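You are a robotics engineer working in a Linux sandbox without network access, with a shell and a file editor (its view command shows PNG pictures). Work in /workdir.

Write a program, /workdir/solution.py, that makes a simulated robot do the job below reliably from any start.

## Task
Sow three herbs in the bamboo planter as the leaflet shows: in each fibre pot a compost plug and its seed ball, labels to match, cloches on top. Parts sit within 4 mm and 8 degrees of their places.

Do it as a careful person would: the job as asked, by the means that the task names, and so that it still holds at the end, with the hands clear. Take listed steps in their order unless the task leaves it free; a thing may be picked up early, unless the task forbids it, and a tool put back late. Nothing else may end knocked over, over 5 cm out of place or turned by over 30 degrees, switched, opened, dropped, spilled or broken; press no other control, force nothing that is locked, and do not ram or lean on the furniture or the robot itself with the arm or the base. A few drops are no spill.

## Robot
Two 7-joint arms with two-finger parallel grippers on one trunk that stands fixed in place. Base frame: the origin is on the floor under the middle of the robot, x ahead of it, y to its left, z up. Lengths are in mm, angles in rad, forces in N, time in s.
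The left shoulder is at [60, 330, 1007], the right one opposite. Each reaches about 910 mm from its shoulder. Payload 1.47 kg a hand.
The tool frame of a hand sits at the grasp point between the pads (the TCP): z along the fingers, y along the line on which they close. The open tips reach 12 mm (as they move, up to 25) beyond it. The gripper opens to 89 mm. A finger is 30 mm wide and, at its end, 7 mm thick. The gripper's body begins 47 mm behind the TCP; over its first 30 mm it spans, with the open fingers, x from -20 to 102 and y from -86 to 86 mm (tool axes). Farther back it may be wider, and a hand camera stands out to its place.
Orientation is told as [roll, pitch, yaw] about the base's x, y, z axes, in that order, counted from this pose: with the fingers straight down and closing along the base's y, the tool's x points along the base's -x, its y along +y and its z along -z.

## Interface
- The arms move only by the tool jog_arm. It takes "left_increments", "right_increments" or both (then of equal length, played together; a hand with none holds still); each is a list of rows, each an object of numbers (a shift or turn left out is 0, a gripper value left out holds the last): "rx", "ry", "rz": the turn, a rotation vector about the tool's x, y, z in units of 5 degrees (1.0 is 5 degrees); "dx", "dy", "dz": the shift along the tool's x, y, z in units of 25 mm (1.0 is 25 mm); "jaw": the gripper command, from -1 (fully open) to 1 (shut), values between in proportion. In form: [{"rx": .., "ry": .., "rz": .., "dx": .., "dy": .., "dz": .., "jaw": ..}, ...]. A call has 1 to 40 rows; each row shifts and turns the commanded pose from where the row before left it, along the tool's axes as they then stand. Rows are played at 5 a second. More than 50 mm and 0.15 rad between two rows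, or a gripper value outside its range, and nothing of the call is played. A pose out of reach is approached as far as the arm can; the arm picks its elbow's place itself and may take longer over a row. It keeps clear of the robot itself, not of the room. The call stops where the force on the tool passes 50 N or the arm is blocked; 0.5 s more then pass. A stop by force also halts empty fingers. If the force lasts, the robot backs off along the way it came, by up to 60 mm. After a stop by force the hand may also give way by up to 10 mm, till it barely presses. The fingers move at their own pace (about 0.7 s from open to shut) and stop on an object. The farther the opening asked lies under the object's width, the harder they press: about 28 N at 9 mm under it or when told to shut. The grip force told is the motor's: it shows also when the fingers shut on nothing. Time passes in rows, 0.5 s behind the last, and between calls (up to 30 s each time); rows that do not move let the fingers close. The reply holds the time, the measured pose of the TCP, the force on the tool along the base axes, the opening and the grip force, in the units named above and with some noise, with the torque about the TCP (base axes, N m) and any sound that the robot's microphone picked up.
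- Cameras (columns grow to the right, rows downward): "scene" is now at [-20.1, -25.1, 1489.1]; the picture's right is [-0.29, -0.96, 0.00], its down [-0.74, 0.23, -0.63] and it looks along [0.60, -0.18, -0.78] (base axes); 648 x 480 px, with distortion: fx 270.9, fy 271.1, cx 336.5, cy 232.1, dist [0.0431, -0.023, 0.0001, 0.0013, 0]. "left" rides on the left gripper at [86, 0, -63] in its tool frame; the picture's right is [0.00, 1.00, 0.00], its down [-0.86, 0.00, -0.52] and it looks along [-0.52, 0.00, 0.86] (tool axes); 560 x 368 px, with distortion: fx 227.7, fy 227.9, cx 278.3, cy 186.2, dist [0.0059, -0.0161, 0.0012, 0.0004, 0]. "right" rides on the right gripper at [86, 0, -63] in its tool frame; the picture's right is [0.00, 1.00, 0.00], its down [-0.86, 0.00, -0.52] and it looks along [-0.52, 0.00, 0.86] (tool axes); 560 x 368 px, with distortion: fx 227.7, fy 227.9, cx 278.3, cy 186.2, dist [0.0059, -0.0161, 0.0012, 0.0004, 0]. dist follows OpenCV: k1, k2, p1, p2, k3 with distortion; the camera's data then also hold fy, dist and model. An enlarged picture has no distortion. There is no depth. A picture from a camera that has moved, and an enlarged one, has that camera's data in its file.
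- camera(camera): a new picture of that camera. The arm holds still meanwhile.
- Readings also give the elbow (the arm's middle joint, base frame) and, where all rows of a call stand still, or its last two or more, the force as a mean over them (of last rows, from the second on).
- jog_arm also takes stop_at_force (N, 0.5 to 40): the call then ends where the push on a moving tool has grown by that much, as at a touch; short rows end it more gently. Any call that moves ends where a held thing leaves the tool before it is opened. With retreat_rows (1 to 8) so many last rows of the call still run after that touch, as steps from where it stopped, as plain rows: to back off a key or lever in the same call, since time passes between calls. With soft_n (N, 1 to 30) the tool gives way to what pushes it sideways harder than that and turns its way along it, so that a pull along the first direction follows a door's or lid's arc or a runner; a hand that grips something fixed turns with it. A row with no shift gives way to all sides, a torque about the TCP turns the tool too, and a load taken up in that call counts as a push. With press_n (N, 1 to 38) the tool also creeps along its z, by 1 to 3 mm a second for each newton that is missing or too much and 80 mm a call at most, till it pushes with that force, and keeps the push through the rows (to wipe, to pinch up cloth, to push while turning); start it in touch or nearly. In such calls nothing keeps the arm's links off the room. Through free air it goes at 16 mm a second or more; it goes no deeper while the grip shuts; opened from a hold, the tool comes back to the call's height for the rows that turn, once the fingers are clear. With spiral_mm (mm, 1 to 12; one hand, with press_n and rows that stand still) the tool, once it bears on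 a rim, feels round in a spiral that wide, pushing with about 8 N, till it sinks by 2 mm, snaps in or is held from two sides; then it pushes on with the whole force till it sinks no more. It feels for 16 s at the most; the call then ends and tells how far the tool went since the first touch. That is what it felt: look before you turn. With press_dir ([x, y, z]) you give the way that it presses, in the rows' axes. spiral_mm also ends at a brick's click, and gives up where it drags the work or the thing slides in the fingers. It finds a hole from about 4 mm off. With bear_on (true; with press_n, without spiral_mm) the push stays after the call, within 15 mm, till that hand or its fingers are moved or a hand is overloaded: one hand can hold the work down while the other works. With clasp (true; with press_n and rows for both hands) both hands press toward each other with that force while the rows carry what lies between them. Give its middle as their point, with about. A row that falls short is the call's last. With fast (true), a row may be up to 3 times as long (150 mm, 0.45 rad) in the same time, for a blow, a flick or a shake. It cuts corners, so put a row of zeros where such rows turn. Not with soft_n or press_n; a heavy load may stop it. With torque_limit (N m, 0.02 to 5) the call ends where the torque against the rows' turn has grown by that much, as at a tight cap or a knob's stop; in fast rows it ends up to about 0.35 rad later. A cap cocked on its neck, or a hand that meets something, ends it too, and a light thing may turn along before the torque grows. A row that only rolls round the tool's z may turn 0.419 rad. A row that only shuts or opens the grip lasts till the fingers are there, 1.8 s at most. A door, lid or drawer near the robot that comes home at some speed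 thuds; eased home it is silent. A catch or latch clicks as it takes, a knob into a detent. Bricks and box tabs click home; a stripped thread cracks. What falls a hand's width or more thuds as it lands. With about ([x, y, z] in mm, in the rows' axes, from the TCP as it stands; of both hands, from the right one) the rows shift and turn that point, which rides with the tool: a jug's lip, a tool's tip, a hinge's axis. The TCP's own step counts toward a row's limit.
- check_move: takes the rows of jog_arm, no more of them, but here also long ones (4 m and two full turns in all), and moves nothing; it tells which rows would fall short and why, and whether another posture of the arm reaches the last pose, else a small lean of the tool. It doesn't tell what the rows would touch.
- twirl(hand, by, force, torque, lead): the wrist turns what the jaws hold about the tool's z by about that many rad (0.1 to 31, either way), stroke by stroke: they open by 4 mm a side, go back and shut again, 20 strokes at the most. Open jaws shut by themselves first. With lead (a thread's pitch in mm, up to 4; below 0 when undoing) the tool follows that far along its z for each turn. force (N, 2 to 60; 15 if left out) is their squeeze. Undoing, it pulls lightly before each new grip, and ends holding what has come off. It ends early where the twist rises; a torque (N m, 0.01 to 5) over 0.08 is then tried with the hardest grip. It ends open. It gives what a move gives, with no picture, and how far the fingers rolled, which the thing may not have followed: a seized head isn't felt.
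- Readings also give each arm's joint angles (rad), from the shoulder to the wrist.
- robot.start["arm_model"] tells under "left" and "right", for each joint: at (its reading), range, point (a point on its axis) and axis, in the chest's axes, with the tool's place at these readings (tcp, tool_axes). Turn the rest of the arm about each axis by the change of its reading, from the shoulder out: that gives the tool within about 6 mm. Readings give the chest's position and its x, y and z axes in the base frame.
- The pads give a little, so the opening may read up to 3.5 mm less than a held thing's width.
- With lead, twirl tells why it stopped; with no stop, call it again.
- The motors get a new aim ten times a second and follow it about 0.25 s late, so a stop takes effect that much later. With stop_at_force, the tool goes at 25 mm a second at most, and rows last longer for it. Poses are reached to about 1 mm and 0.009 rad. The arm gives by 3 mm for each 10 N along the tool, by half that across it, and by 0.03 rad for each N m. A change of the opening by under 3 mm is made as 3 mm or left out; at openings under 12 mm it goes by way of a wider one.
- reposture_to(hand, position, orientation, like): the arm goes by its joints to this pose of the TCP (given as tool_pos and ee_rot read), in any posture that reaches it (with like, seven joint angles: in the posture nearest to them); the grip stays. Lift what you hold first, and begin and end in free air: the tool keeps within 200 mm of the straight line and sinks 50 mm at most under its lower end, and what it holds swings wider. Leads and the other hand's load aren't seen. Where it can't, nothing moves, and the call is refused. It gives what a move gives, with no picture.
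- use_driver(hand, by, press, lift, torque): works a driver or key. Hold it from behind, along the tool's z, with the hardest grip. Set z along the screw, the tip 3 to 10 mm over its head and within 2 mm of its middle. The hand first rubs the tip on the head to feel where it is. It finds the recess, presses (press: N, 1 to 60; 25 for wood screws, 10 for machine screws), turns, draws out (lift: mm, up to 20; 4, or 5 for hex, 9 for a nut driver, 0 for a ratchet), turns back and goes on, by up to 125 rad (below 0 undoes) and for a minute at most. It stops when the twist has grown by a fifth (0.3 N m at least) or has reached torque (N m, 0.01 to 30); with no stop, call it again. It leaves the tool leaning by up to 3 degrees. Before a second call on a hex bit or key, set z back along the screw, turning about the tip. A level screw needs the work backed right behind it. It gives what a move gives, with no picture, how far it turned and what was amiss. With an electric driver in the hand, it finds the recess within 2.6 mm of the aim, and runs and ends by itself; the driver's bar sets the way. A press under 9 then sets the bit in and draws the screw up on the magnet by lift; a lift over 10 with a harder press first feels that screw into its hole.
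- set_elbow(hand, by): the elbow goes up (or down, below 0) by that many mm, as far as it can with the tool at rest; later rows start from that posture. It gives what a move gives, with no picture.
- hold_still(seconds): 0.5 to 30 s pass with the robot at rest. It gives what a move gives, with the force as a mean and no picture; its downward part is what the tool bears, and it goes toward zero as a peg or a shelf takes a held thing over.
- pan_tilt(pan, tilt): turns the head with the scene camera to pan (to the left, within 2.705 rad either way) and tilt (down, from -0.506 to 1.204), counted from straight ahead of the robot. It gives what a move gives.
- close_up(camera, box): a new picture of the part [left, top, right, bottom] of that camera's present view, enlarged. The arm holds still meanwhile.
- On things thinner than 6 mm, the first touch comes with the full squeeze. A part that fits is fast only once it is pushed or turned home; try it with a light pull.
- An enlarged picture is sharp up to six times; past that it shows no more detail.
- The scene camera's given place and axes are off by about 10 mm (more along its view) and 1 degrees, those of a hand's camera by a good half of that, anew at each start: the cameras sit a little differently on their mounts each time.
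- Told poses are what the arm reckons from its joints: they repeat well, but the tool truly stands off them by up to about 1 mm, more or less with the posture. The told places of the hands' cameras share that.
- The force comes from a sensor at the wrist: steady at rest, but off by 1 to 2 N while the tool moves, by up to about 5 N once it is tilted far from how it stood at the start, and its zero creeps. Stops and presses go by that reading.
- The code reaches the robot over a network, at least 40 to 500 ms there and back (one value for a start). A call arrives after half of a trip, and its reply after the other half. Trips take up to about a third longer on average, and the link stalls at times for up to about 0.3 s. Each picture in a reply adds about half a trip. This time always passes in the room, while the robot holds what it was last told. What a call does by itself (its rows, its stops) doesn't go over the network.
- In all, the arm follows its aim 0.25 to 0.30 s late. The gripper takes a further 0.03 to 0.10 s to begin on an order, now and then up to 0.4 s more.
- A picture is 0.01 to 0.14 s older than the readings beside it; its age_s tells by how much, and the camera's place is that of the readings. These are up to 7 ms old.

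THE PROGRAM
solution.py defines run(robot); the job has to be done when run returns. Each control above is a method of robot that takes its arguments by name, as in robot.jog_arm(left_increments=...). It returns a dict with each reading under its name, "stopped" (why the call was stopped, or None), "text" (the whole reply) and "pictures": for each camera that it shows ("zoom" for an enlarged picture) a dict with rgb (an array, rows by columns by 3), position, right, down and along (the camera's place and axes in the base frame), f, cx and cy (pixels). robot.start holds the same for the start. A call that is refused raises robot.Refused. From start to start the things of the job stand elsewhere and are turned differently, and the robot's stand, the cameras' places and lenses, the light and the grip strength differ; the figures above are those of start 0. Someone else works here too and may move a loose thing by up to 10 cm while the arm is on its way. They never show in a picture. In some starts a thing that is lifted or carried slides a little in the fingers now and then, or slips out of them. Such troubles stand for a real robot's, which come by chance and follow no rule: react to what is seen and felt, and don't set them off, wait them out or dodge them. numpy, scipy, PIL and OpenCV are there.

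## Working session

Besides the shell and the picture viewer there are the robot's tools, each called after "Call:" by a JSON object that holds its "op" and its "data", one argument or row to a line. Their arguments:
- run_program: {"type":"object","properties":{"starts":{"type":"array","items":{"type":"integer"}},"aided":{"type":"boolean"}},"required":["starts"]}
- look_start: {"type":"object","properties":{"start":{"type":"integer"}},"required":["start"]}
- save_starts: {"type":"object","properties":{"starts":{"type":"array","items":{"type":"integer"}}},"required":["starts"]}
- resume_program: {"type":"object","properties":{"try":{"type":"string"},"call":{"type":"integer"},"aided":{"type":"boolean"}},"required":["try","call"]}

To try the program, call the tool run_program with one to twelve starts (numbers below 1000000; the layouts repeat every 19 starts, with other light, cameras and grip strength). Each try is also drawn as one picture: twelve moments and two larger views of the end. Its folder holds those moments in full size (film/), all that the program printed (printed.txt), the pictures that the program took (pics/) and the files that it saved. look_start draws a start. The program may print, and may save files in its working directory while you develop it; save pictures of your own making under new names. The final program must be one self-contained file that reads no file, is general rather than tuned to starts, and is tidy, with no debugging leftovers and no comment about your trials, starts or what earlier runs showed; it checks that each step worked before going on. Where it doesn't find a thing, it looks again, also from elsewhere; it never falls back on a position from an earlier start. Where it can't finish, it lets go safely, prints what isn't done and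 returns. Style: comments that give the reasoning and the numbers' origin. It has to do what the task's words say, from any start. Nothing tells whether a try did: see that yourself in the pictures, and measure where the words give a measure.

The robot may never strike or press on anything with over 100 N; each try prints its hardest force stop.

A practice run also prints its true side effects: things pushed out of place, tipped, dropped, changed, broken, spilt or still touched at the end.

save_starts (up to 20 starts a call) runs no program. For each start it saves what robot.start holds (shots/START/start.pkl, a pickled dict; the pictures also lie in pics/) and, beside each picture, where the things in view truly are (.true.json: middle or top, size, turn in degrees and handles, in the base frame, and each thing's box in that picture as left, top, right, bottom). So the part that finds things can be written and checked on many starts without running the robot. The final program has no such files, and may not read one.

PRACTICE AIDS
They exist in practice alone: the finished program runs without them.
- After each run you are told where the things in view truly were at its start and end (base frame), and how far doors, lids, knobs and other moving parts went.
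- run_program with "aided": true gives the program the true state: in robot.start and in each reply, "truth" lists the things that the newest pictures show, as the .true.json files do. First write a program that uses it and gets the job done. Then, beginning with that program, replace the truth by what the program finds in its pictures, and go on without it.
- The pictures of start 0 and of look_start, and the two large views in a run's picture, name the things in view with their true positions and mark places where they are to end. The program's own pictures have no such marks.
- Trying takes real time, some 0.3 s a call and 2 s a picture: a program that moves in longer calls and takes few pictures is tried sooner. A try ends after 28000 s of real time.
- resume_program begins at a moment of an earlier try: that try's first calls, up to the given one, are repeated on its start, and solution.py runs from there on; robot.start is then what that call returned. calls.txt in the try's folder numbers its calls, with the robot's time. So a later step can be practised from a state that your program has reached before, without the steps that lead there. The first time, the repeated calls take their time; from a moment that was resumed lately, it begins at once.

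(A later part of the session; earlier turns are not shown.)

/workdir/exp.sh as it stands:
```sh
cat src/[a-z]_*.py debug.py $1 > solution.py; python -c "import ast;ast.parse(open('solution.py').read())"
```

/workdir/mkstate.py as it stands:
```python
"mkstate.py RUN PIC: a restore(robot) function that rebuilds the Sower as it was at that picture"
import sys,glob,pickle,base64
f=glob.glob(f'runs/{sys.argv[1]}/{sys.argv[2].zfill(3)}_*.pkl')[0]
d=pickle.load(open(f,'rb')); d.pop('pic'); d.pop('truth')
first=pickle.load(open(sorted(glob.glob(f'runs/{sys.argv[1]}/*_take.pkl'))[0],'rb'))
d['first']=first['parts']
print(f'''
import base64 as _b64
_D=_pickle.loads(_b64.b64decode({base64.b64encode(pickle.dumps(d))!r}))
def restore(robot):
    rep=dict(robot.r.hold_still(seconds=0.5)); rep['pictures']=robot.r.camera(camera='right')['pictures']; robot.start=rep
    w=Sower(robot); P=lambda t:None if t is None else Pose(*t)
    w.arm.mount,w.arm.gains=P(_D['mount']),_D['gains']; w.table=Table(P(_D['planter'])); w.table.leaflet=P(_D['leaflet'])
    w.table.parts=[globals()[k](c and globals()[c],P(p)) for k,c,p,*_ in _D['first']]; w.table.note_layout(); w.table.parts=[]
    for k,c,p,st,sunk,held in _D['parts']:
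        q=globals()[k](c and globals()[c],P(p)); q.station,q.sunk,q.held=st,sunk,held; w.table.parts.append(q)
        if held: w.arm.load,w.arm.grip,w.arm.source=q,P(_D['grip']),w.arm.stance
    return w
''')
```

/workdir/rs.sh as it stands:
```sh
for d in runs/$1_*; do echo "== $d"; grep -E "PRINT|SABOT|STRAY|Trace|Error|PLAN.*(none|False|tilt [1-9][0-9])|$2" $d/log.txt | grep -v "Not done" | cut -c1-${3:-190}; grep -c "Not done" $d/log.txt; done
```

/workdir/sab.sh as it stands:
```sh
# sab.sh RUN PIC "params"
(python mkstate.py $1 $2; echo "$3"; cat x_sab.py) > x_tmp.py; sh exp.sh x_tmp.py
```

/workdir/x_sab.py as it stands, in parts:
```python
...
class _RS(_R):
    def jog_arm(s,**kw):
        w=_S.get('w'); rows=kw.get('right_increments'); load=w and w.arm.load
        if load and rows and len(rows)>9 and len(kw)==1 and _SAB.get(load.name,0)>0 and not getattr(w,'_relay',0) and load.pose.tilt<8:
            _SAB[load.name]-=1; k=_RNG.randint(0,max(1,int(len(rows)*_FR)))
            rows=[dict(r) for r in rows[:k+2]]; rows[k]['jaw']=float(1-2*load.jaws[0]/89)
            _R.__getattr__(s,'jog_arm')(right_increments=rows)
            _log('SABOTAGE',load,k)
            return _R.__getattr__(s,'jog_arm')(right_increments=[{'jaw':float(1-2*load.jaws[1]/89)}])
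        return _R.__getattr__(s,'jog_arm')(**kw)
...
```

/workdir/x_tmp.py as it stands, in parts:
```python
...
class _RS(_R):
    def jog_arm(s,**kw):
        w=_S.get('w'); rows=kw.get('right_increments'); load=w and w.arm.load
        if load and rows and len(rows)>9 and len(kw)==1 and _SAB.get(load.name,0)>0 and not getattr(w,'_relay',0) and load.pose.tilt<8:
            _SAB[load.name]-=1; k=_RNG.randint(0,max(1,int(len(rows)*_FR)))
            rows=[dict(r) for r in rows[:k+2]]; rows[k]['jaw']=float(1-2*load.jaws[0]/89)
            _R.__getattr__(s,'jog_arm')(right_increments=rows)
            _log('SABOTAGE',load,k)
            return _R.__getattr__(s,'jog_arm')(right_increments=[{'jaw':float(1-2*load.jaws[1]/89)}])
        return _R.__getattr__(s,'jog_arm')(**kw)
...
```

Call:
{"op": "resume_program", "data": {
  "try": "030_start17",
  "call": 110
}}

```text
start 17: the program ran to its end; ended at 435 s after 120 calls; force stops 0; side effects: none; picture: runs/032_start17/film.png
truly, at the start (base frame, mm): bamboo planter middle [684.0, -216.0, 757.0], turned -50.0 degrees; fibre pot middle [366.0, -121.0, 769.0], turned -41.0 degrees; compost plug middle [329.0, -39.0, 761.0], turned -54.0 degrees; red seed ball middle [548.0, -289.0, 761.0], turned -46.0 degrees; red basil label middle [668.0, -376.0, 794.0], turned -42.0 degrees; clear cloche middle [751.0, -529.0, 780.0], turned -42.0 degrees; fibre pot middle [489.0, -99.0, 769.0], turned -39.0 degrees; compost plug middle [413.0, -60.0, 761.0], turned -52.0 degrees; yellow seed ball middle [479.0, -217.0, 761.0], turned -46.0 degrees; yellow dill label middle [706.0, -409.0, 794.0], turned -42.0 degrees; clear cloche middle [864.0, -355.0, 780.0], turned -53.0 degrees; fibre pot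 middle [567.0, -45.0, 769.0], turned -44.0 degrees; compost plug middle [482.0, 53.0, 761.0], turned -43.0 degrees; blue seed ball middle [514.0, -253.0, 761.0], turned -46.0 degrees; blue parsley label middle [631.0, -342.0, 794.0], turned -42.0 degrees; clear cloche middle [907.0, -473.0, 780.0], turned -57.0 degrees
truly, at the end (base frame, mm): bamboo planter middle [684.0, -216.0, 757.0], turned -50.0 degrees; fibre pot middle [620.0, -156.0, 777.0], turned -11.0 degrees; compost plug middle [620.0, -154.0, 772.0], turned -57.0 degrees; red seed ball middle [620.0, -155.0, 791.0], turned -31.0 degrees; red basil label middle [668.0, -376.0, 794.0], turned -42.0 degrees; clear cloche middle [751.0, -529.0, 780.0], turned -42.0 degrees; fibre pot middle [732.0, -291.0, 777.0], turned -39.0 degrees; compost plug middle [731.0, -291.0, 772.0], turned -56.0 degrees; yellow seed ball middle [676.0, -223.0, 791.0], turned -46.0 degrees; yellow dill label middle [706.0, -409.0, 794.0], turned -42.0 degrees; clear cloche middle [864.0, -355.0, 780.0], turned -53.0 degrees; fibre pot middle [676.0, -223.0, 777.0], turned -44.0 degrees; compost plug middle [675.0, -225.0, 772.0], turned -42.0 degrees; blue seed ball middle [733.0, -292.0, 791.0], turned -46.0 degrees; blue parsley label middle [631.0, -342.0, 794.0], turned -42.0 degrees; clear cloche middle [907.0, -473.0, 780.0], turned -57.0 degrees
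Station 3: the blue seed ball slipped out of the fingers.
Station 3: the blue seed ball slipped out of the fingers.
Station 3: the blue seed ball slipped out of the fingers.
Station 3: the blue seed ball slipped out of the fingers.
```

```bash
cd /workdir && sh rs.sh 032 "INSPECT|fit.*ball" 150; cat runs/032_start17/calls.txt | sed -n '112,125p' | cut -c1-120
```

```text
== runs/032_start17
[3 231s]   fit 1 blue seed ball m 1.00 seen 1.00 d [-0.72 -0.56 -0.09] tilt 0.0 
[7 239s] SABOTAGE blue seed ball 5
[9 242s] PRINT Station 3: the blue seed ball slipped out of the fingers.
[17 253s] STRAY True blue seed ball Ball [ 612.07 -264.7   738.55] 0 None 
[22 264s]   fit 5 blue seed ball m 1.00 seen 1.00 d [-0.26  0.27  0.75] tilt 0.0 
[26 272s] SABOTAGE blue seed ball 4
[28 275s] PRINT Station 3: the blue seed ball slipped out of the fingers.
[36 288s] STRAY True blue seed ball Ball [ 622.8  -267.27  738.55] 0 None 
[41 299s]   fit 9 blue seed ball m 1.00 seen 1.00 d [-0.66  0.05  1.11] tilt 0.0 
[45 308s] SABOTAGE blue seed ball 3
[47 310s] PRINT Station 3: the blue seed ball slipped out of the fingers.
[55 324s] STRAY True blue seed ball Ball [ 624.   -269.15  738.55] 0 None 
[60 335s]   fit 13 blue seed ball m 1.00 seen 1.00 d [-0.65  0.11  0.97] tilt 0.0 
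[64 344s] SABOTAGE blue seed ball 8
[66 347s] PRINT Station 3: the blue seed ball slipped out of the fingers.
[74 359s] STRAY True blue seed ball Ball [ 666.84 -276.63  772.55] 0 None 
[79 368s]   fit 17 blue seed ball m 1.00 seen 1.00 d [-0.96  1.28  0.15] tilt 0.0 
[80 368s]   fit 18 blue seed ball m 1.00 seen 1.00 d [ 0.   -0.05  0.06] tilt 0.0 
[85 379s]   fit 19 blue seed ball m 1.00 seen 0.36 d [-0.06  0.31 -0.19] tilt 0.2 
[85 379s]   fit 19 blue seed ball m 1.00 seen 0.36 d [-0.06  0.31 -0.19] tilt 0.2 
[89 386s] INSPECT blue seed ball 2 0.33 [ 0.04 -0.33] 0.0
[92 392s]   fit 21 yellow seed ball m 1.00 seen 1.00 d [-0.65  0.98  0.03] tilt 0.0 
[97 402s]   fit 22 yellow seed ball m 1.00 seen 0.39 d [-0.13  0.61  0.59] tilt 0.1 
[97 402s]   fit 22 yellow seed ball m 1.00 seen 0.39 d [-0.13  0.61  0.59] tilt 0.1 
[104 412s] INSPECT yellow seed ball 1 0.27 [0.24 0.13] 0.0
[107 418s]   fit 24 red seed ball m 1.00 seen 1.00 d [-1.63  1.    0.  ] tilt 0.0 
[109 419s]   fit 25 red seed ball m 1.00 seen 1.00 d [ 0.34 -0.13 -0.02] tilt 0.0 
[114 429s]   fit 26 red seed ball m 1.00 seen 0.39 d [-0.17  0.36  0.39] tilt 0.1 
[114 429s]   fit 26 red seed ball m 1.00 seen 0.39 d [-0.16  0.35  0.39] tilt 0.1 
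[118 435s] INSPECT red seed ball 0 1.44 [-1.17  0.83] 0.0
0
112 225.7 s camera
113 227.7 s jog_arm
114 230.7 s jog_arm
115 230.9 s close_up
116 233.5 s jog_arm
117 235.0 s jog_arm
118 236.8 s jog_arm
119 239.1 s jog_arm
120 240.3 s jog_arm
121 241.6 s hold_still
122 242.8 s hold_still
123 244.0 s jog_arm
124 245.9 s jog_arm
125 248.9 s jog_arm
```

```bash
cd /workdir && sh sab.sh 030_start17 45 "_SAB={'label':3};_SEED=0;_FR=.45;_STOP='cloche'"
```

```text
(no output)
```

Call:
{"op": "resume_program", "data": {
  "try": "030_start17",
  "call": 150
}}

```text
start 17: the program ran to its end; ended at 532 s after 120 calls; force stops 0; side effects: none; picture: runs/033_start17/film.png
truly, at the start (base frame, mm): bamboo planter middle [684.0, -216.0, 757.0], turned -50.0 degrees; fibre pot middle [366.0, -121.0, 769.0], turned -41.0 degrees; compost plug middle [329.0, -39.0, 761.0], turned -54.0 degrees; red seed ball middle [548.0, -289.0, 761.0], turned -46.0 degrees; red basil label middle [668.0, -376.0, 794.0], turned -42.0 degrees; clear cloche middle [751.0, -529.0, 780.0], turned -42.0 degrees; fibre pot middle [489.0, -99.0, 769.0], turned -39.0 degrees; compost plug middle [413.0, -60.0, 761.0], turned -52.0 degrees; yellow seed ball middle [479.0, -217.0, 761.0], turned -46.0 degrees; yellow dill label middle [706.0, -409.0, 794.0], turned -42.0 degrees; clear cloche middle [864.0, -355.0, 780.0], turned -53.0 degrees; fibre pot middle [567.0, -45.0, 769.0], turned -44.0 degrees; compost plug middle [482.0, 53.0, 761.0], turned -43.0 degrees; blue seed ball middle [514.0, -253.0, 761.0], turned -46.0 degrees; blue parsley label middle [631.0, -342.0, 794.0], turned -42.0 degrees; clear cloche middle [907.0, -473.0, 780.0], turned -57.0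 degrees
truly, at the end (base frame, mm): bamboo planter middle [684.0, -216.0, 757.0], turned -50.0 degrees; fibre pot middle [620.0, -155.0, 777.0], turned -11.0 degrees; compost plug middle [620.0, -153.0, 772.0], turned -57.0 degrees; red seed ball middle [620.0, -151.0, 791.0], turned -31.0 degrees; red basil label middle [663.0, -118.0, 794.0], turned -50.0 degrees; clear cloche middle [751.0, -529.0, 780.0], turned -42.0 degrees; fibre pot middle [733.0, -291.0, 777.0], turned -39.0 degrees; compost plug middle [732.0, -292.0, 772.0], turned -56.0 degrees; yellow seed ball middle [675.0, -223.0, 791.0], turned -44.0 degrees; yellow dill label middle [720.0, -187.0, 794.0], turned -50.0 degrees; clear cloche middle [864.0, -355.0, 780.0], turned -53.0 degrees; fibre pot middle [676.0, -223.0, 777.0], turned -44.0 degrees; compost plug middle [675.0, -225.0, 772.0], turned -42.0 degrees; blue seed ball middle [732.0, -291.0, 791.0], turned -46.0 degrees; blue parsley label middle [775.0, -256.0, 794.0], turned -50.0 degrees; clear cloche middle [907.0, -473.0, 780.0], turned -57.0 degrees
Station 1: the red label slipped out of the fingers.
Station 1: the red label slipped out of the fingers.
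Station 1: the red label slipped out of the fingers.
Station 3: the blue label is not where it was.
```

```bash
cd /workdir && sh rs.sh 033 "INSPECT|fit.*label|PLAN|STOPPED" 170; ls runs/033_start17 | grep pkl | tr '\n' ' '
```

```text
== runs/033_start17
[0 0s] PLAN red label 0 [ 668. -378.  747.] Label tilt 2 take 137 0 put 130 0 [ 663. -118.  844.] True
[5 302s]   fit 2 red label m 0.94 d [-0.19  0.65  0.24] tilt 2.0 yaw 138.9 
[9 310s] SABOTAGE red label 1
[10 311s] PRINT Station 1: the red label slipped out of the fingers.
[16 320s] STRAY True red label Label [ 668.89 -375.24  746.64] 3 None 
[16 320s] PLAN red label 0 [ 669. -375.  747.] Label tilt 3 take 137 0 put 130 0 [ 663. -118.  844.] True
[21 337s]   fit 6 red label m 0.93 d [ 1.12 -0.1   1.17] tilt 3.9 yaw 139.9 
[22 337s]   fit 7 red label m 0.95 d [-0.07 -0.02 -0.04] tilt 3.8 yaw 139.8 
[26 346s] SABOTAGE red label 2
[27 348s] PRINT Station 1: the red label slipped out of the fingers.
[33 357s] STRAY True red label Label [ 668.3  -376.63  746.65] 5 None 
[33 357s] PLAN red label 0 [ 668. -377.  747.] Label tilt 5 take 140 0 put 130 0 [ 663. -118.  844.] True
[38 376s]   fit 11 red label m 0.91 d [-0.56 -1.    0.66] tilt 4.4 yaw 140.2 
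[42 384s] SABOTAGE red label 1
[43 386s] PRINT Station 1: the red label slipped out of the fingers.
[49 395s] STRAY True red label Label [ 663.24 -379.66  746.84] 7 None 
[49 395s] PLAN red label 0 [ 663. -380.  747.] Label tilt 7 take 140 0 put 130 0 [ 663. -118.  844.] True
[54 413s]   fit 15 red label m 0.98 d [-0.15  0.15  2.  ] tilt 6.8 yaw -40.1 
[56 415s]   fit 16 red label m 0.99 d [ 0.01 -0.2  -0.01] tilt 6.8 yaw 139.8 
[61 426s]   fit 17 red label m 0.63 seen 0.52 d [-0.63  0.11  0.  ] tilt 0.3 
[61 426s]   fit 17 red label m 1.00 seen 0.46 d [-8.82 -0.    0.2 ] tilt 4.0 
[63 428s]   fit 18 red label m 1.00 seen 0.46 d [-0.16  0.06 -0.  ] tilt 0.2 
[63 428s]   fit 18 red label m 1.00 seen 0.46 d [-0.16  0.06 -0.  ] tilt 0.2 
[67 436s]   move [ 664.1 -119.5  843.8] 130 4.2 top 844 {'pace': 4.0, 'touch': 3.0} err [ 0.2 -0.5  1.9] [0.2 0.1 0. ] q [-0.1  0.8  0.7  1.4 -0.6  1.1  1.6] F [-0.1, 0.7
[71 440s] INSPECT red label 0 0.58 [0.15 0.56] 1.8
[71 440s] PLAN yellow label 1 [ 705. -410.  747.] Label tilt 2 take 138 0 put 130 0 [ 719. -186.  844.] True
[76 449s]   fit 21 yellow label m 0.96 d [-1.33 -2.    0.46] tilt 3.9 yaw 140.2 
[78 452s]   fit 22 yellow label m 0.98 d [ 0.07 -0.01  0.35] tilt 4.1 yaw 140.0 
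[83 464s]   fit 23 yellow label m 1.00 seen 0.53 d [-0.92  0.5   0.  ] tilt 0.5 
[83 464s]   fit 23 yellow label m 1.00 seen 0.53 d [-0.92  0.5   0.  ] tilt 0.5 
[85 468s]   move [ 718.6 -185.9  844.3] 130 0.8 top 844 {'pace': 4.0, 'touch': 3.0} err [ 0.4 -0.1  0.8] [-0.2 -0.  -0.2] q [-0.1  0.9  0.6  1.1 -0.6  1.2  1.4] F [-0.4, 
[89 473s] INSPECT yellow label 1 0.73 [0.73 0.02] 0.9
[89 473s] PLAN blue label 2 [ 632. -344.  747.] Label tilt 2 take 142 15 put 130 15 [ 771. -249.  843.] True
[94 481s]   fit 26 blue label m 0.49 d [-5.31 -2.08  0.02] tilt 2.3 yaw 97.9 
[94 481s] PRINT Station 3: the blue label is not where it was.
[100 490s] STRAY True blue label Label [ 627.01 -349.05  746.65] 3 None 
[100 490s] PLAN blue label 2 [ 627. -349.  747.] Label tilt 3 take 151 15 put 130 15 [ 771. -249.  843.] True
[105 508s]   fit 30 blue label m 0.97 d [-1.5  -0.72  1.3 ] tilt 2.6 yaw 140.3 
[107 511s]   fit 31 blue label m 0.97 d [-0.31 -0.28 -0.1 ] tilt 2.3 yaw 139.9 
[112 522s]   fit 32 blue label m 1.00 seen 0.41 d [-1.22  0.31  0.  ] tilt 0.5 
[112 522s]   fit 32 blue label m 1.00 seen 0.41 d [-1.23  0.31  0.  ] tilt 0.5 
[114 527s]   move [ 771.2 -249.2  842.4] 130 15.4 top 842 {'pace': 4.0, 'touch': 3.0} err [-0.2 -0.7  1.5] [ 0.1 -0.   0.1] q [-0.1  1.   0.5  1.1 -0.8  1.1  1.4] F [-0.6
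[118 531s] INSPECT blue label 2 1.38 [ 0.16 -1.37] 1.7
0
001_Label_take.pkl 002_Label_take.pkl 003_search.pkl 004_search.pkl 005_Label_take.pkl 006_Label_take.pkl 007_Label_take.pkl 008_search.pkl 009_search.pkl 010_Label_take.pkl 011_Label_take.pkl 012_search.pkl 013_search.pkl 014_Label_take.pkl 015_Label_take.pkl 016_Label_take.pkl 017_Label0_line_up.pkl 018_Label0_line_up.pkl 019_Label0_inspect.pkl 020_Label_take.pkl 021_Label_take.pkl 022_Label_take.pkl 023_Label1_line_up.pkl 024_Label1_inspect.pkl 025_Label_take.pkl 026_Label_take.pkl 027_search.pkl 028_search.pkl 029_Label_take.pkl 030_Label_take.pkl 031_Label_take.pkl 032_Label2_line_up.pkl 033_Label2_inspect.pkl 
```

```bash
cd /workdir && sed -i 's/k=_RNG.randint(0,max(1,int(len(rows)\*_FR)))/k=_RNG.randint(int(len(rows)*globals().get("_LO",0)),max(1,int(len(rows)*_FR)))/' x_sab.py && sh sab.sh 030_start17 45 "_SAB={'label':1};_SEED=0;_LO=.35;_FR=.5;_STOP='cloche'"
```

```text
(no output)
```

Call:
{"op": "resume_program", "data": {
  "try": "030_start17",
  "call": 150
}}

```text
start 17: the program ran to its end; ended at 430 s after 73 calls; force stops 0; side effects: none; picture: runs/034_start17/film.png
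truly, at the start (base frame, mm): bamboo planter middle [684.0, -216.0, 757.0], turned -50.0 degrees; fibre pot middle [366.0, -121.0, 769.0], turned -41.0 degrees; compost plug middle [329.0, -39.0, 761.0], turned -54.0 degrees; red seed ball middle [548.0, -289.0, 761.0], turned -46.0 degrees; red basil label middle [668.0, -376.0, 794.0], turned -42.0 degrees; clear cloche middle [751.0, -529.0, 780.0], turned -42.0 degrees; fibre pot middle [489.0, -99.0, 769.0], turned -39.0 degrees; compost plug middle [413.0, -60.0, 761.0], turned -52.0 degrees; yellow seed ball middle [479.0, -217.0, 761.0], turned -46.0 degrees; yellow dill label middle [706.0, -409.0, 794.0], turned -42.0 degrees; clear cloche middle [864.0, -355.0, 780.0], turned -53.0 degrees; fibre pot middle [567.0, -45.0, 769.0], turned -44.0 degrees; compost plug middle [482.0, 53.0, 761.0], turned -43.0 degrees; blue seed ball middle [514.0, -253.0, 761.0], turned -46.0 degrees; blue parsley label middle [631.0, -342.0, 794.0], turned -42.0 degrees; clear cloche middle [907.0, -473.0, 780.0], turned -57.0 degrees
truly, at the end (base frame, mm): bamboo planter middle [684.0, -216.0, 757.0], turned -50.0 degrees; fibre pot middle [620.0, -155.0, 777.0], turned -11.0 degrees; compost plug middle [620.0, -153.0, 772.0], turned -57.0 degrees; red seed ball middle [620.0, -151.0, 791.0], turned -31.0 degrees; red basil label middle [663.0, -119.0, 794.0], turned -49.0 degrees; clear cloche middle [751.0, -529.0, 780.0], turned -42.0 degrees; fibre pot middle [733.0, -291.0, 777.0], turned -39.0 degrees; compost plug middle [732.0, -292.0, 772.0], turned -56.0 degrees; yellow seed ball middle [675.0, -223.0, 791.0], turned -44.0 degrees; yellow dill label middle [719.0, -188.0, 794.0], turned -50.0 degrees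; clear cloche middle [864.0, -355.0, 780.0], turned -53.0 degrees; fibre pot middle [676.0, -223.0, 777.0], turned -44.0 degrees; compost plug middle [675.0, -225.0, 772.0], turned -42.0 degrees; blue seed ball middle [732.0, -291.0, 791.0], turned -46.0 degrees; blue parsley label middle [775.0, -256.0, 794.0], turned -50.0 degrees; clear cloche middle [907.0, -473.0, 780.0], turned -57.0 degrees
Station 1: the red label slipped out of the fingers.
```

```bash
cd /workdir && sh rs.sh 034 "INSPECT|fit.*label|PLAN|STOPPED" 170 | head -50; ls runs/034_start17 | grep pkl | tr '\n' ' '
```

```text
== runs/034_start17
[0 0s] PLAN red label 0 [ 668. -378.  747.] Label tilt 2 take 137 0 put 130 0 [ 663. -118.  844.] True
[5 302s]   fit 2 red label m 0.96 d [-0.19  0.52  0.29] tilt 2.2 yaw 138.6 
[9 312s] SABOTAGE red label 6
[10 314s] PRINT Station 1: the red label slipped out of the fingers.
[16 322s] STRAY True red label FlatLabel [ 632.47 -314.57  739.42] 52 None 
[16 322s] PLAN red label 0 [ 632. -315.  739.] FlatLabel tilt 52 take 227 8 put 220 60 [ 643. -135.  835.] True
[21 344s]   fit 6 red label m 0.91 seen 0.92 d [-0.26 -0.5   0.46] tilt 52.7 
[23 346s]   fit 7 red label m 0.90 seen 0.92 d [-0.03 -0.79 -0.26] tilt 52.9 
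[28 356s]   fit 8 red label m 1.00 seen 0.44 d [-0.97  0.18  0.  ] tilt 0.6 
[28 356s]   fit 8 red label m 1.00 seen 0.44 d [-0.98  0.19  0.  ] tilt 0.6 
[37 369s] INSPECT red label 0 0.54 [-0.54  0.04] 0.7
[37 369s] PLAN yellow label 1 [ 705. -410.  747.] Label tilt 2 take 138 0 put 130 0 [ 720. -187.  844.] True
[42 380s]   fit 11 yellow label m 0.99 d [2.59 1.42 0.66] tilt 1.2 yaw -39.5 
[44 382s]   fit 12 yellow label m 0.98 d [0.06 0.21 0.32] tilt 1.0 yaw 138.6 
[49 392s]   fit 13 yellow label m 1.00 seen 0.53 d [-0.48 -0.34  0.  ] tilt 0.1 
[49 392s]   fit 13 yellow label m 1.00 seen 0.53 d [-0.49 -0.34  0.  ] tilt 0.1 
[54 400s] INSPECT yellow label 1 1.36 [ 0.05 -1.35] 2.3
[54 400s] PLAN blue label 2 [ 632. -344.  747.] Label tilt 2 take 142 15 put 130 15 [ 772. -249.  843.] True
[59 408s]   fit 16 blue label m 1.00 d [-1.02  1.05  0.41] tilt 0.7 yaw 139.4 
[61 411s]   fit 17 blue label m 1.00 d [-0.07  0.38  0.21] tilt 0.5 yaw 138.9 
[66 421s]   fit 18 blue label m 1.00 seen 0.39 d [-0.88 -0.29  0.  ] tilt 0.5 
[66 421s]   fit 18 blue label m 1.00 seen 0.39 d [-0.89 -0.29  0.  ] tilt 0.5 
[71 429s] INSPECT blue label 2 1.63 [ 0.32 -1.6 ] 2.2
0
001_Label_take.pkl 002_Label_take.pkl 003_search.pkl 004_search.pkl 005_FlatLabel_take.pkl 006_FlatLabel_take.pkl 007_FlatLabel_take.pkl 008_FlatLabel0_line_up.pkl 009_FlatLabel0_inspect.pkl 010_Label_take.pkl 011_Label_take.pkl 012_Label_take.pkl 013_Label1_line_up.pkl 014_Label1_inspect.pkl 015_Label_take.pkl 016_Label_take.pkl 017_Label_take.pkl 018_Label2_line_up.pkl 019_Label2_inspect.pkl 
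```

```bash
cd /workdir && sed -i 's/and load.pose.tilt<8:/and not load.stray:/' x_sab.py && (echo "_SAB={'label':3,'cloche':2};_SEED=0;_LO=.15;_FR=.6;_STOP='x'"; cat x_sab.py) > x_tmp.py; sh exp.sh x_tmp.py
```

```text
(no output)
```

Call:
{"op": "run_program", "data": {
  "starts": [1,4,7,9,14],
  "aided": true
}}

```text
start 1: the program ran to its end; ended at 540 s after 277 calls; force stops 0; side effects: none; picture: runs/035_start1/film.png
truly, at the start (base frame, mm): bamboo planter middle [675.0, -230.0, 757.0], turned -47.0 degrees; fibre pot middle [362.0, -131.0, 769.0], turned -35.0 degrees; compost plug middle [315.0, -64.0, 761.0], turned -23.0 degrees; red seed ball middle [555.0, -277.0, 761.0], turned -31.0 degrees; red basil label middle [649.0, -365.0, 794.0], turned -45.0 degrees; clear cloche middle [747.0, -478.0, 780.0], turned -50.0 degrees; fibre pot middle [450.0, -68.0, 769.0], turned -31.0 degrees; compost plug middle [389.0, -17.0, 761.0], turned -42.0 degrees; yellow seed ball middle [470.0, -225.0, 761.0], turned -31.0 degrees; yellow dill label middle [684.0, -401.0, 794.0], turned -45.0 degrees; clear cloche middle [818.0, -401.0, 780.0], turned -51.0 degrees; fibre pot middle [550.0, -27.0, 769.0], turned -31.0 degrees; compost plug middle [479.0, 78.0, 761.0], turned -43.0 degrees; blue seed ball middle [512.0, -251.0, 761.0], turned -31.0 degrees; blue parsley label middle [614.0, -330.0, 794.0], turned -45.0 degrees; clear cloche middle [842.0, -550.0, 780.0], turned -50.0 degrees
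truly, at the end (base frame, mm): bamboo planter middle [675.0, -230.0, 757.0], turned -47.0 degrees; fibre pot middle [606.0, -174.0, 777.0], turned -34.0 degrees; compost plug middle [608.0, -173.0, 772.0], turned -26.0 degrees; red seed ball middle [607.0, -172.0, 791.0], turned -2.0 degrees; red basil label middle [651.0, -133.0, 795.0], turned 133.0 degrees; clear cloche middle [747.0, -478.0, 780.0], turned -50.0 degrees; fibre pot middle [728.0, -302.0, 777.0], turned -30.0 degrees; compost plug middle [728.0, -302.0, 772.0], turned -41.0 degrees; yellow seed ball middle [668.0, -235.0, 791.0], turned -49.0 degrees; yellow dill label middle [711.0, -198.0, 794.0], turned -47.0 degrees; clear cloche middle [818.0, -401.0, 780.0], turned -51.0 degrees; fibre pot middle [667.0, -236.0, 777.0], turned -29.0 degrees; compost plug middle [666.0, -235.0, 772.0], turned -42.0 degrees; blue seed ball middle [727.0, -302.0, 791.0], turned -31.0 degrees; blue parsley label middle [786.0, -223.0, 741.0], turned -113.0 degrees; clear cloche middle [842.0, -550.0, 780.0], turned -50.0 degrees
Station 3: the fibre pot is not where it was.
Station 1: the red label slipped out of the fingers.
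Station 2: the yellow label slipped out of the fingers.
Station 3: the blue label slipped out of the fingers.
The hand finds no blue label that it can get at.
The hand finds no blue label that it can get at.
Not done: the label at station 3.
Not done: the cloche at station 1.
Not done: the cloche at station 2.
Not done: the cloche at station 3.

start 4: the program ran to its end; ended at 623 s after 295 calls; force stops 0; side effects: none; picture: runs/035_start4/film.png
truly, at the start (base frame, mm): bamboo planter middle [662.0, -196.0, 757.0], turned -45.0 degrees; fibre pot middle [392.0, -155.0, 769.0], turned -44.0 degrees; compost plug middle [321.0, -102.0, 761.0], turned -60.0 degrees; red seed ball middle [542.0, -341.0, 761.0], turned -47.0 degrees; red basil label middle [646.0, -406.0, 794.0], turned -64.0 degrees; clear cloche middle [766.0, -523.0, 780.0], turned -59.0 degrees; fibre pot middle [452.0, -85.0, 769.0], turned -40.0 degrees; compost plug middle [369.0, -44.0, 761.0], turned -66.0 degrees; yellow seed ball middle [474.0, -267.0, 761.0], turned -47.0 degrees; yellow dill label middle [668.0, -451.0, 794.0], turned -64.0 degrees; clear cloche middle [822.0, -352.0, 780.0], turned -57.0 degrees; fibre pot middle [558.0, 35.0, 769.0], turned -52.0 degrees; compost plug middle [464.0, 52.0, 761.0], turned -30.0 degrees; blue seed ball middle [508.0, -304.0, 761.0], turned -47.0 degrees; blue parsley label middle [624.0, -361.0, 794.0], turned -64.0 degrees; clear cloche middle [855.0, -473.0, 780.0], turned -42.0 degrees
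truly, at the end (base frame, mm): bamboo planter middle [662.0, -196.0, 757.0], turned -45.0 degrees; fibre pot middle [653.0, -204.0, 777.0], turned -44.0 degrees; compost plug middle [593.0, -143.0, 772.0], turned -59.0 degrees; red seed ball middle [592.0, -142.0, 791.0], turned -48.0 degrees; red basil label middle [687.0, -339.0, 762.0], turned -51.0 degrees; clear cloche middle [766.0, -523.0, 780.0], turned -59.0 degrees; fibre pot middle [717.0, -268.0, 777.0], turned -11.0 degrees; compost plug middle [655.0, -204.0, 772.0], turned -63.0 degrees; yellow seed ball middle [655.0, -205.0, 791.0], turned -47.0 degrees; yellow dill label middle [647.0, -338.0, 746.0], turned 27.0 degrees; clear cloche middle [822.0, -352.0, 780.0], turned -57.0 degrees; fibre pot middle [592.0, -143.0, 777.0], turned -44.0 degrees; compost plug middle [718.0, -268.0, 772.0], turned -30.0 degrees; blue seed ball middle [717.0, -268.0, 791.0], turned -46.0 degrees; blue parsley label middle [765.0, -217.0, 776.0], turned -41.0 degrees; clear cloche middle [855.0, -473.0, 780.0], turned -42.0 degrees
Station 2: the fibre pot is not where it was.
Station 1: the red label slipped out of the fingers.
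Station 1: the red label is not where it was.
Station 1: the red label is not where it was.
Station 1: the red label is not where it was.
Station 1: the red label is not where it was.
Station 1: the red label is not where it was.
Station 2: the yellow label slipped out of the fingers.
The hand finds no yellow label that it can get at.
Station 3: the blue label slipped out of the fingers.
Station 1: there is no free way.
The hand finds no red label that it can get at.
The hand finds no yellow label that it can get at.
Not done: the label at station 1.
Not done: the label at station 2.
Not done: the cloche at station 1.
Not done: the cloche at station 2.
Not done: the cloche at station 3.

start 7: the program ran to its end; ended at 696 s after 327 calls; force stops 0; side effects: none; picture: runs/035_start7/film.png
truly, at the start (base frame, mm): bamboo planter middle [644.0, -226.0, 757.0], turned -54.0 degrees; fibre pot middle [411.0, -162.0, 769.0], turned -41.0 degrees; compost plug middle [332.0, -113.0, 761.0], turned -20.0 degrees; red seed ball middle [539.0, -293.0, 761.0], turned -43.0 degrees; red basil label middle [605.0, -399.0, 794.0], turned -46.0 degrees; clear cloche middle [742.0, -472.0, 780.0], turned -35.0 degrees; fibre pot middle [481.0, -109.0, 769.0], turned -42.0 degrees; compost plug middle [381.0, -53.0, 761.0], turned -30.0 degrees; yellow seed ball middle [466.0, -225.0, 761.0], turned -43.0 degrees; yellow dill label middle [640.0, -434.0, 794.0], turned -46.0 degrees; clear cloche middle [827.0, -337.0, 780.0], turned -58.0 degrees; fibre pot middle [604.0, 24.0, 769.0], turned -69.0 degrees; compost plug middle [452.0, 44.0, 761.0], turned -31.0 degrees; blue seed ball middle [503.0, -259.0, 761.0], turned -43.0 degrees; blue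 parsley label middle [570.0, -363.0, 794.0], turned -46.0 degrees; clear cloche middle [863.0, -513.0, 780.0], turned -23.0 degrees
truly, at the end (base frame, mm): bamboo planter middle [644.0, -226.0, 757.0], turned -54.0 degrees; fibre pot middle [636.0, -233.0, 777.0], turned -39.0 degrees; compost plug middle [634.0, -234.0, 772.0], turned -16.0 degrees; red seed ball middle [584.0, -163.0, 791.0], turned -73.0 degrees; red basil label middle [629.0, -128.0, 794.0], turned 125.0 degrees; clear cloche middle [742.0, -472.0, 780.0], turned -35.0 degrees; fibre pot middle [687.0, -306.0, 777.0], turned -103.0 degrees; compost plug middle [687.0, -305.0, 772.0], turned -31.0 degrees; yellow seed ball middle [635.0, -233.0, 791.0], turned -43.0 degrees; yellow dill label middle [642.0, -433.0, 794.0], turned -47.0 degrees; clear cloche middle [827.0, -337.0, 780.0], turned -58.0 degrees; fibre pot middle [583.0, -162.0, 777.0], turned -69.0 degrees; compost plug middle [583.0, -162.0, 772.0], turned -31.0 degrees; blue seed ball middle [687.0, -305.0, 791.0], turned -43.0 degrees; blue parsley label middle [617.0, -321.0, 764.0], turned -42.0 degrees; clear cloche middle [863.0, -513.0, 780.0], turned -23.0 degrees
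Station 2: the fibre pot is not where it was.
Station 1: the red label slipped out of the fingers.
Station 2: the hand was stopped on its way.
Station 2: the hand was stopped on its way.
Station 2: the hand was stopped on its way.
Station 2: the hand was stopped on its way.
Station 2: the hand was stopped on its way.
Station 2: the hand was stopped on its way.
Station 3: the blue label slipped out of the fingers.
Station 3: the hand was stopped on its way.
Station 3: the hand was stopped on its way.
Station 3: the hand was stopped on its way.
Station 3: the hand was stopped on its way.
Station 3: the hand was stopped on its way.
Station 2: the hand was stopped on its way.
Station 2: the hand was stopped on its way.
Station 2: the hand was stopped on its way.
Station 2: the hand was stopped on its way.
Station 2: the hand was stopped on its way.
Station 2: the hand was stopped on its way.
Station 3: the hand was stopped on its way.
Station 3: the blue label is not where it was.
Station 3: the hand was stopped on its way.
Station 3: the hand was stopped on its way.
Station 3: the hand was stopped on its way.
Station 3: the hand was stopped on its way.
Giving up: the hand was stopped on its way
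Not done: the label at station 2.
Not done: the label at station 3.
Not done: the cloche at station 1.
Not done: the cloche at station 2.
Not done: the cloche at station 3.

start 9: the program ran to its end; ended at 438 s after 227 calls; force stops 0; side effects: none; picture: runs/035_start9/film.png
truly, at the start (base frame, mm): bamboo planter middle [664.0, -217.0, 757.0], turned -67.0 degrees; fibre pot middle [385.0, -145.0, 769.0], turned -38.0 degrees; compost plug middle [327.0, -76.0, 761.0], turned -36.0 degrees; red seed ball middle [525.0, -286.0, 761.0], turned -47.0 degrees; red basil label middle [604.0, -395.0, 794.0], turned -45.0 degrees; clear cloche middle [733.0, -472.0, 780.0], turned -45.0 degrees; fibre pot middle [498.0, -103.0, 769.0], turned -45.0 degrees; compost plug middle [382.0, -27.0, 761.0], turned -54.0 degrees; yellow seed ball middle [457.0, -213.0, 761.0], turned -47.0 degrees; yellow dill label middle [639.0, -430.0, 794.0], turned -45.0 degrees; clear cloche middle [829.0, -396.0, 780.0], turned -47.0 degrees; fibre pot middle [605.0, 23.0, 769.0], turned -51.0 degrees; compost plug middle [432.0, 36.0, 761.0], turned -54.0 degrees; blue seed ball middle [491.0, -249.0, 761.0], turned -47.0 degrees; blue parsley label middle [569.0, -359.0, 794.0], turned -45.0 degrees; clear cloche middle [817.0, -536.0, 780.0], turned -37.0 degrees
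truly, at the end (base frame, mm): bamboo planter middle [664.0, -217.0, 757.0], turned -67.0 degrees; fibre pot middle [619.0, -141.0, 777.0], turned -40.0 degrees; compost plug middle [619.0, -142.0, 772.0], turned -38.0 degrees; red seed ball middle [621.0, -141.0, 791.0], turned -17.0 degrees; red basil label middle [643.0, -280.0, 775.0], turned -65.0 degrees; clear cloche middle [733.0, -472.0, 780.0], turned -45.0 degrees; fibre pot middle [690.0, -304.0, 777.0], turned -45.0 degrees; compost plug middle [690.0, -304.0, 772.0], turned -22.0 degrees; yellow seed ball middle [655.0, -221.0, 791.0], turned -47.0 degrees; yellow dill label middle [762.0, -224.0, 741.0], turned 6.0 degrees; clear cloche middle [829.0, -396.0, 780.0], turned -47.0 degrees; fibre pot middle [654.0, -222.0, 777.0], turned -51.0 degrees; compost plug middle [654.0, -222.0, 772.0], turned -52.0 degrees; blue seed ball middle [692.0, -303.0, 791.0], turned -48.0 degrees; blue parsley label middle [742.0, -279.0, 795.0], turned 113.0 degrees; clear cloche middle [817.0, -536.0, 780.0], turned -37.0 degrees
Station 1: the red label slipped out of the fingers.
The hand finds no red label that it can get at.
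Station 2: the yellow label slipped out of the fingers.
The hand finds no yellow label that it can get at.
Station 3: the blue label slipped out of the fingers.
The hand finds no red label that it can get at.
The hand finds no yellow label that it can get at.
Not done: the label at station 1.
Not done: the label at station 2.
Not done: the cloche at station 1.
Not done: the cloche at station 2.
Not done: the cloche at station 3.

start 14: the program ran to its end; ended at 1165 s after 503 calls; force stops 0; side effects: none; picture: runs/035_start14/film.png
truly, at the start (base frame, mm): bamboo planter middle [674.0, -219.0, 757.0], turned -29.0 degrees; fibre pot middle [417.0, -172.0, 769.0], turned -26.0 degrees; compost plug middle [321.0, -36.0, 761.0], turned -45.0 degrees; red seed ball middle [542.0, -309.0, 761.0], turned -39.0 degrees; red basil label middle [651.0, -395.0, 794.0], turned -42.0 degrees; clear cloche middle [748.0, -528.0, 780.0], turned -47.0 degrees; fibre pot middle [475.0, -86.0, 769.0], turned -42.0 degrees; compost plug middle [398.0, -57.0, 761.0], turned -59.0 degrees; yellow seed ball middle [464.0, -246.0, 761.0], turned -39.0 degrees; yellow dill label middle [688.0, -428.0, 794.0], turned -42.0 degrees; clear cloche middle [876.0, -348.0, 780.0], turned -37.0 degrees; fibre pot middle [580.0, -15.0, 769.0], turned -23.0 degrees; compost plug middle [440.0, 43.0, 761.0], turned -62.0 degrees; blue seed ball middle [503.0, -278.0, 761.0], turned -39.0 degrees; blue parsley label middle [614.0, -361.0, 794.0], turned -42.0 degrees; clear cloche middle [889.0, -485.0, 780.0], turned -30.0 degrees
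truly, at the end (base frame, mm): bamboo planter middle [674.0, -219.0, 757.0], turned -29.0 degrees; fibre pot middle [592.0, -186.0, 777.0], turned -24.0 degrees; compost plug middle [593.0, -185.0, 772.0], turned -44.0 degrees; red seed ball middle [593.0, -185.0, 791.0], turned -70.0 degrees; red basil label middle [589.0, -296.0, 741.0], turned 0.0 degrees; clear cloche middle [748.0, -528.0, 780.0], turned -47.0 degrees; fibre pot middle [669.0, -227.0, 777.0], turned -43.0 degrees; compost plug middle [746.0, -271.0, 772.0], turned -58.0 degrees; yellow seed ball middle [669.0, -229.0, 791.0], turned -38.0 degrees; yellow dill label middle [717.0, -363.0, 741.0], turned 140.0 degrees; clear cloche middle [876.0, -348.0, 780.0], turned -37.0 degrees; fibre pot middle [746.0, -271.0, 777.0], turned -22.0 degrees; compost plug middle [668.0, -229.0, 772.0], turned -63.0 degrees; blue seed ball middle [746.0, -271.0, 791.0], turned -38.0 degrees; blue parsley label middle [765.0, -178.0, 763.0], turned -33.0 degrees; clear cloche middle [889.0, -485.0, 780.0], turned -30.0 degrees
Station 1: the red label slipped out of the fingers.
Station 1: the fingers met something on the way down to the red label.
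Station 1: the fingers met something on the way down to the red label.
Station 1: the fingers met something on the way down to the red label.
Station 1: the fingers met something on the way down to the red label.
Station 1: the fingers met something on the way down to the red label.
Station 2: the yellow label slipped out of the fingers.
Station 2: the fingers met something on the way down to the yellow label.
Station 2: the fingers met something on the way down to the yellow label.
Station 2: the fingers met something on the way down to the yellow label.
Station 2: the fingers met something on the way down to the yellow label.
Station 2: the fingers met something on the way down to the yellow label.
Station 3: the blue label slipped out of the fingers.
The hand finds no blue label that it can get at.
Station 1: the fingers met something on the way down to the red label.
Station 1: the fingers met something on the way down to the red label.
Station 1: the fingers met something on the way down to the red label.
Station 1: the fingers met something on the way down to the red label.
Station 1: the fingers met something on the way down to the red label.
Station 1: the fingers met something on the way down to the red label.
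Station 2: the fingers met something on the way down to the yellow label.
Station 2: the fingers met something on the way down to the yellow label.
Station 2: the fingers met something on the way down to the yellow label.
Station 2: the fingers met something on the way down to the yellow label.
Station 2: the fingers met something on the way down to the yellow label.
Station 2: the fingers met something on the way down to the yellow label.
The hand finds no blue label that it can get at.
Not done: the label at station 1.
Not done: the label at station 2.
Not done: the label at station 3.
Not done: the cloche at station 1.
Not done: the cloche at station 2.
Not done: the cloche at station 3.
```

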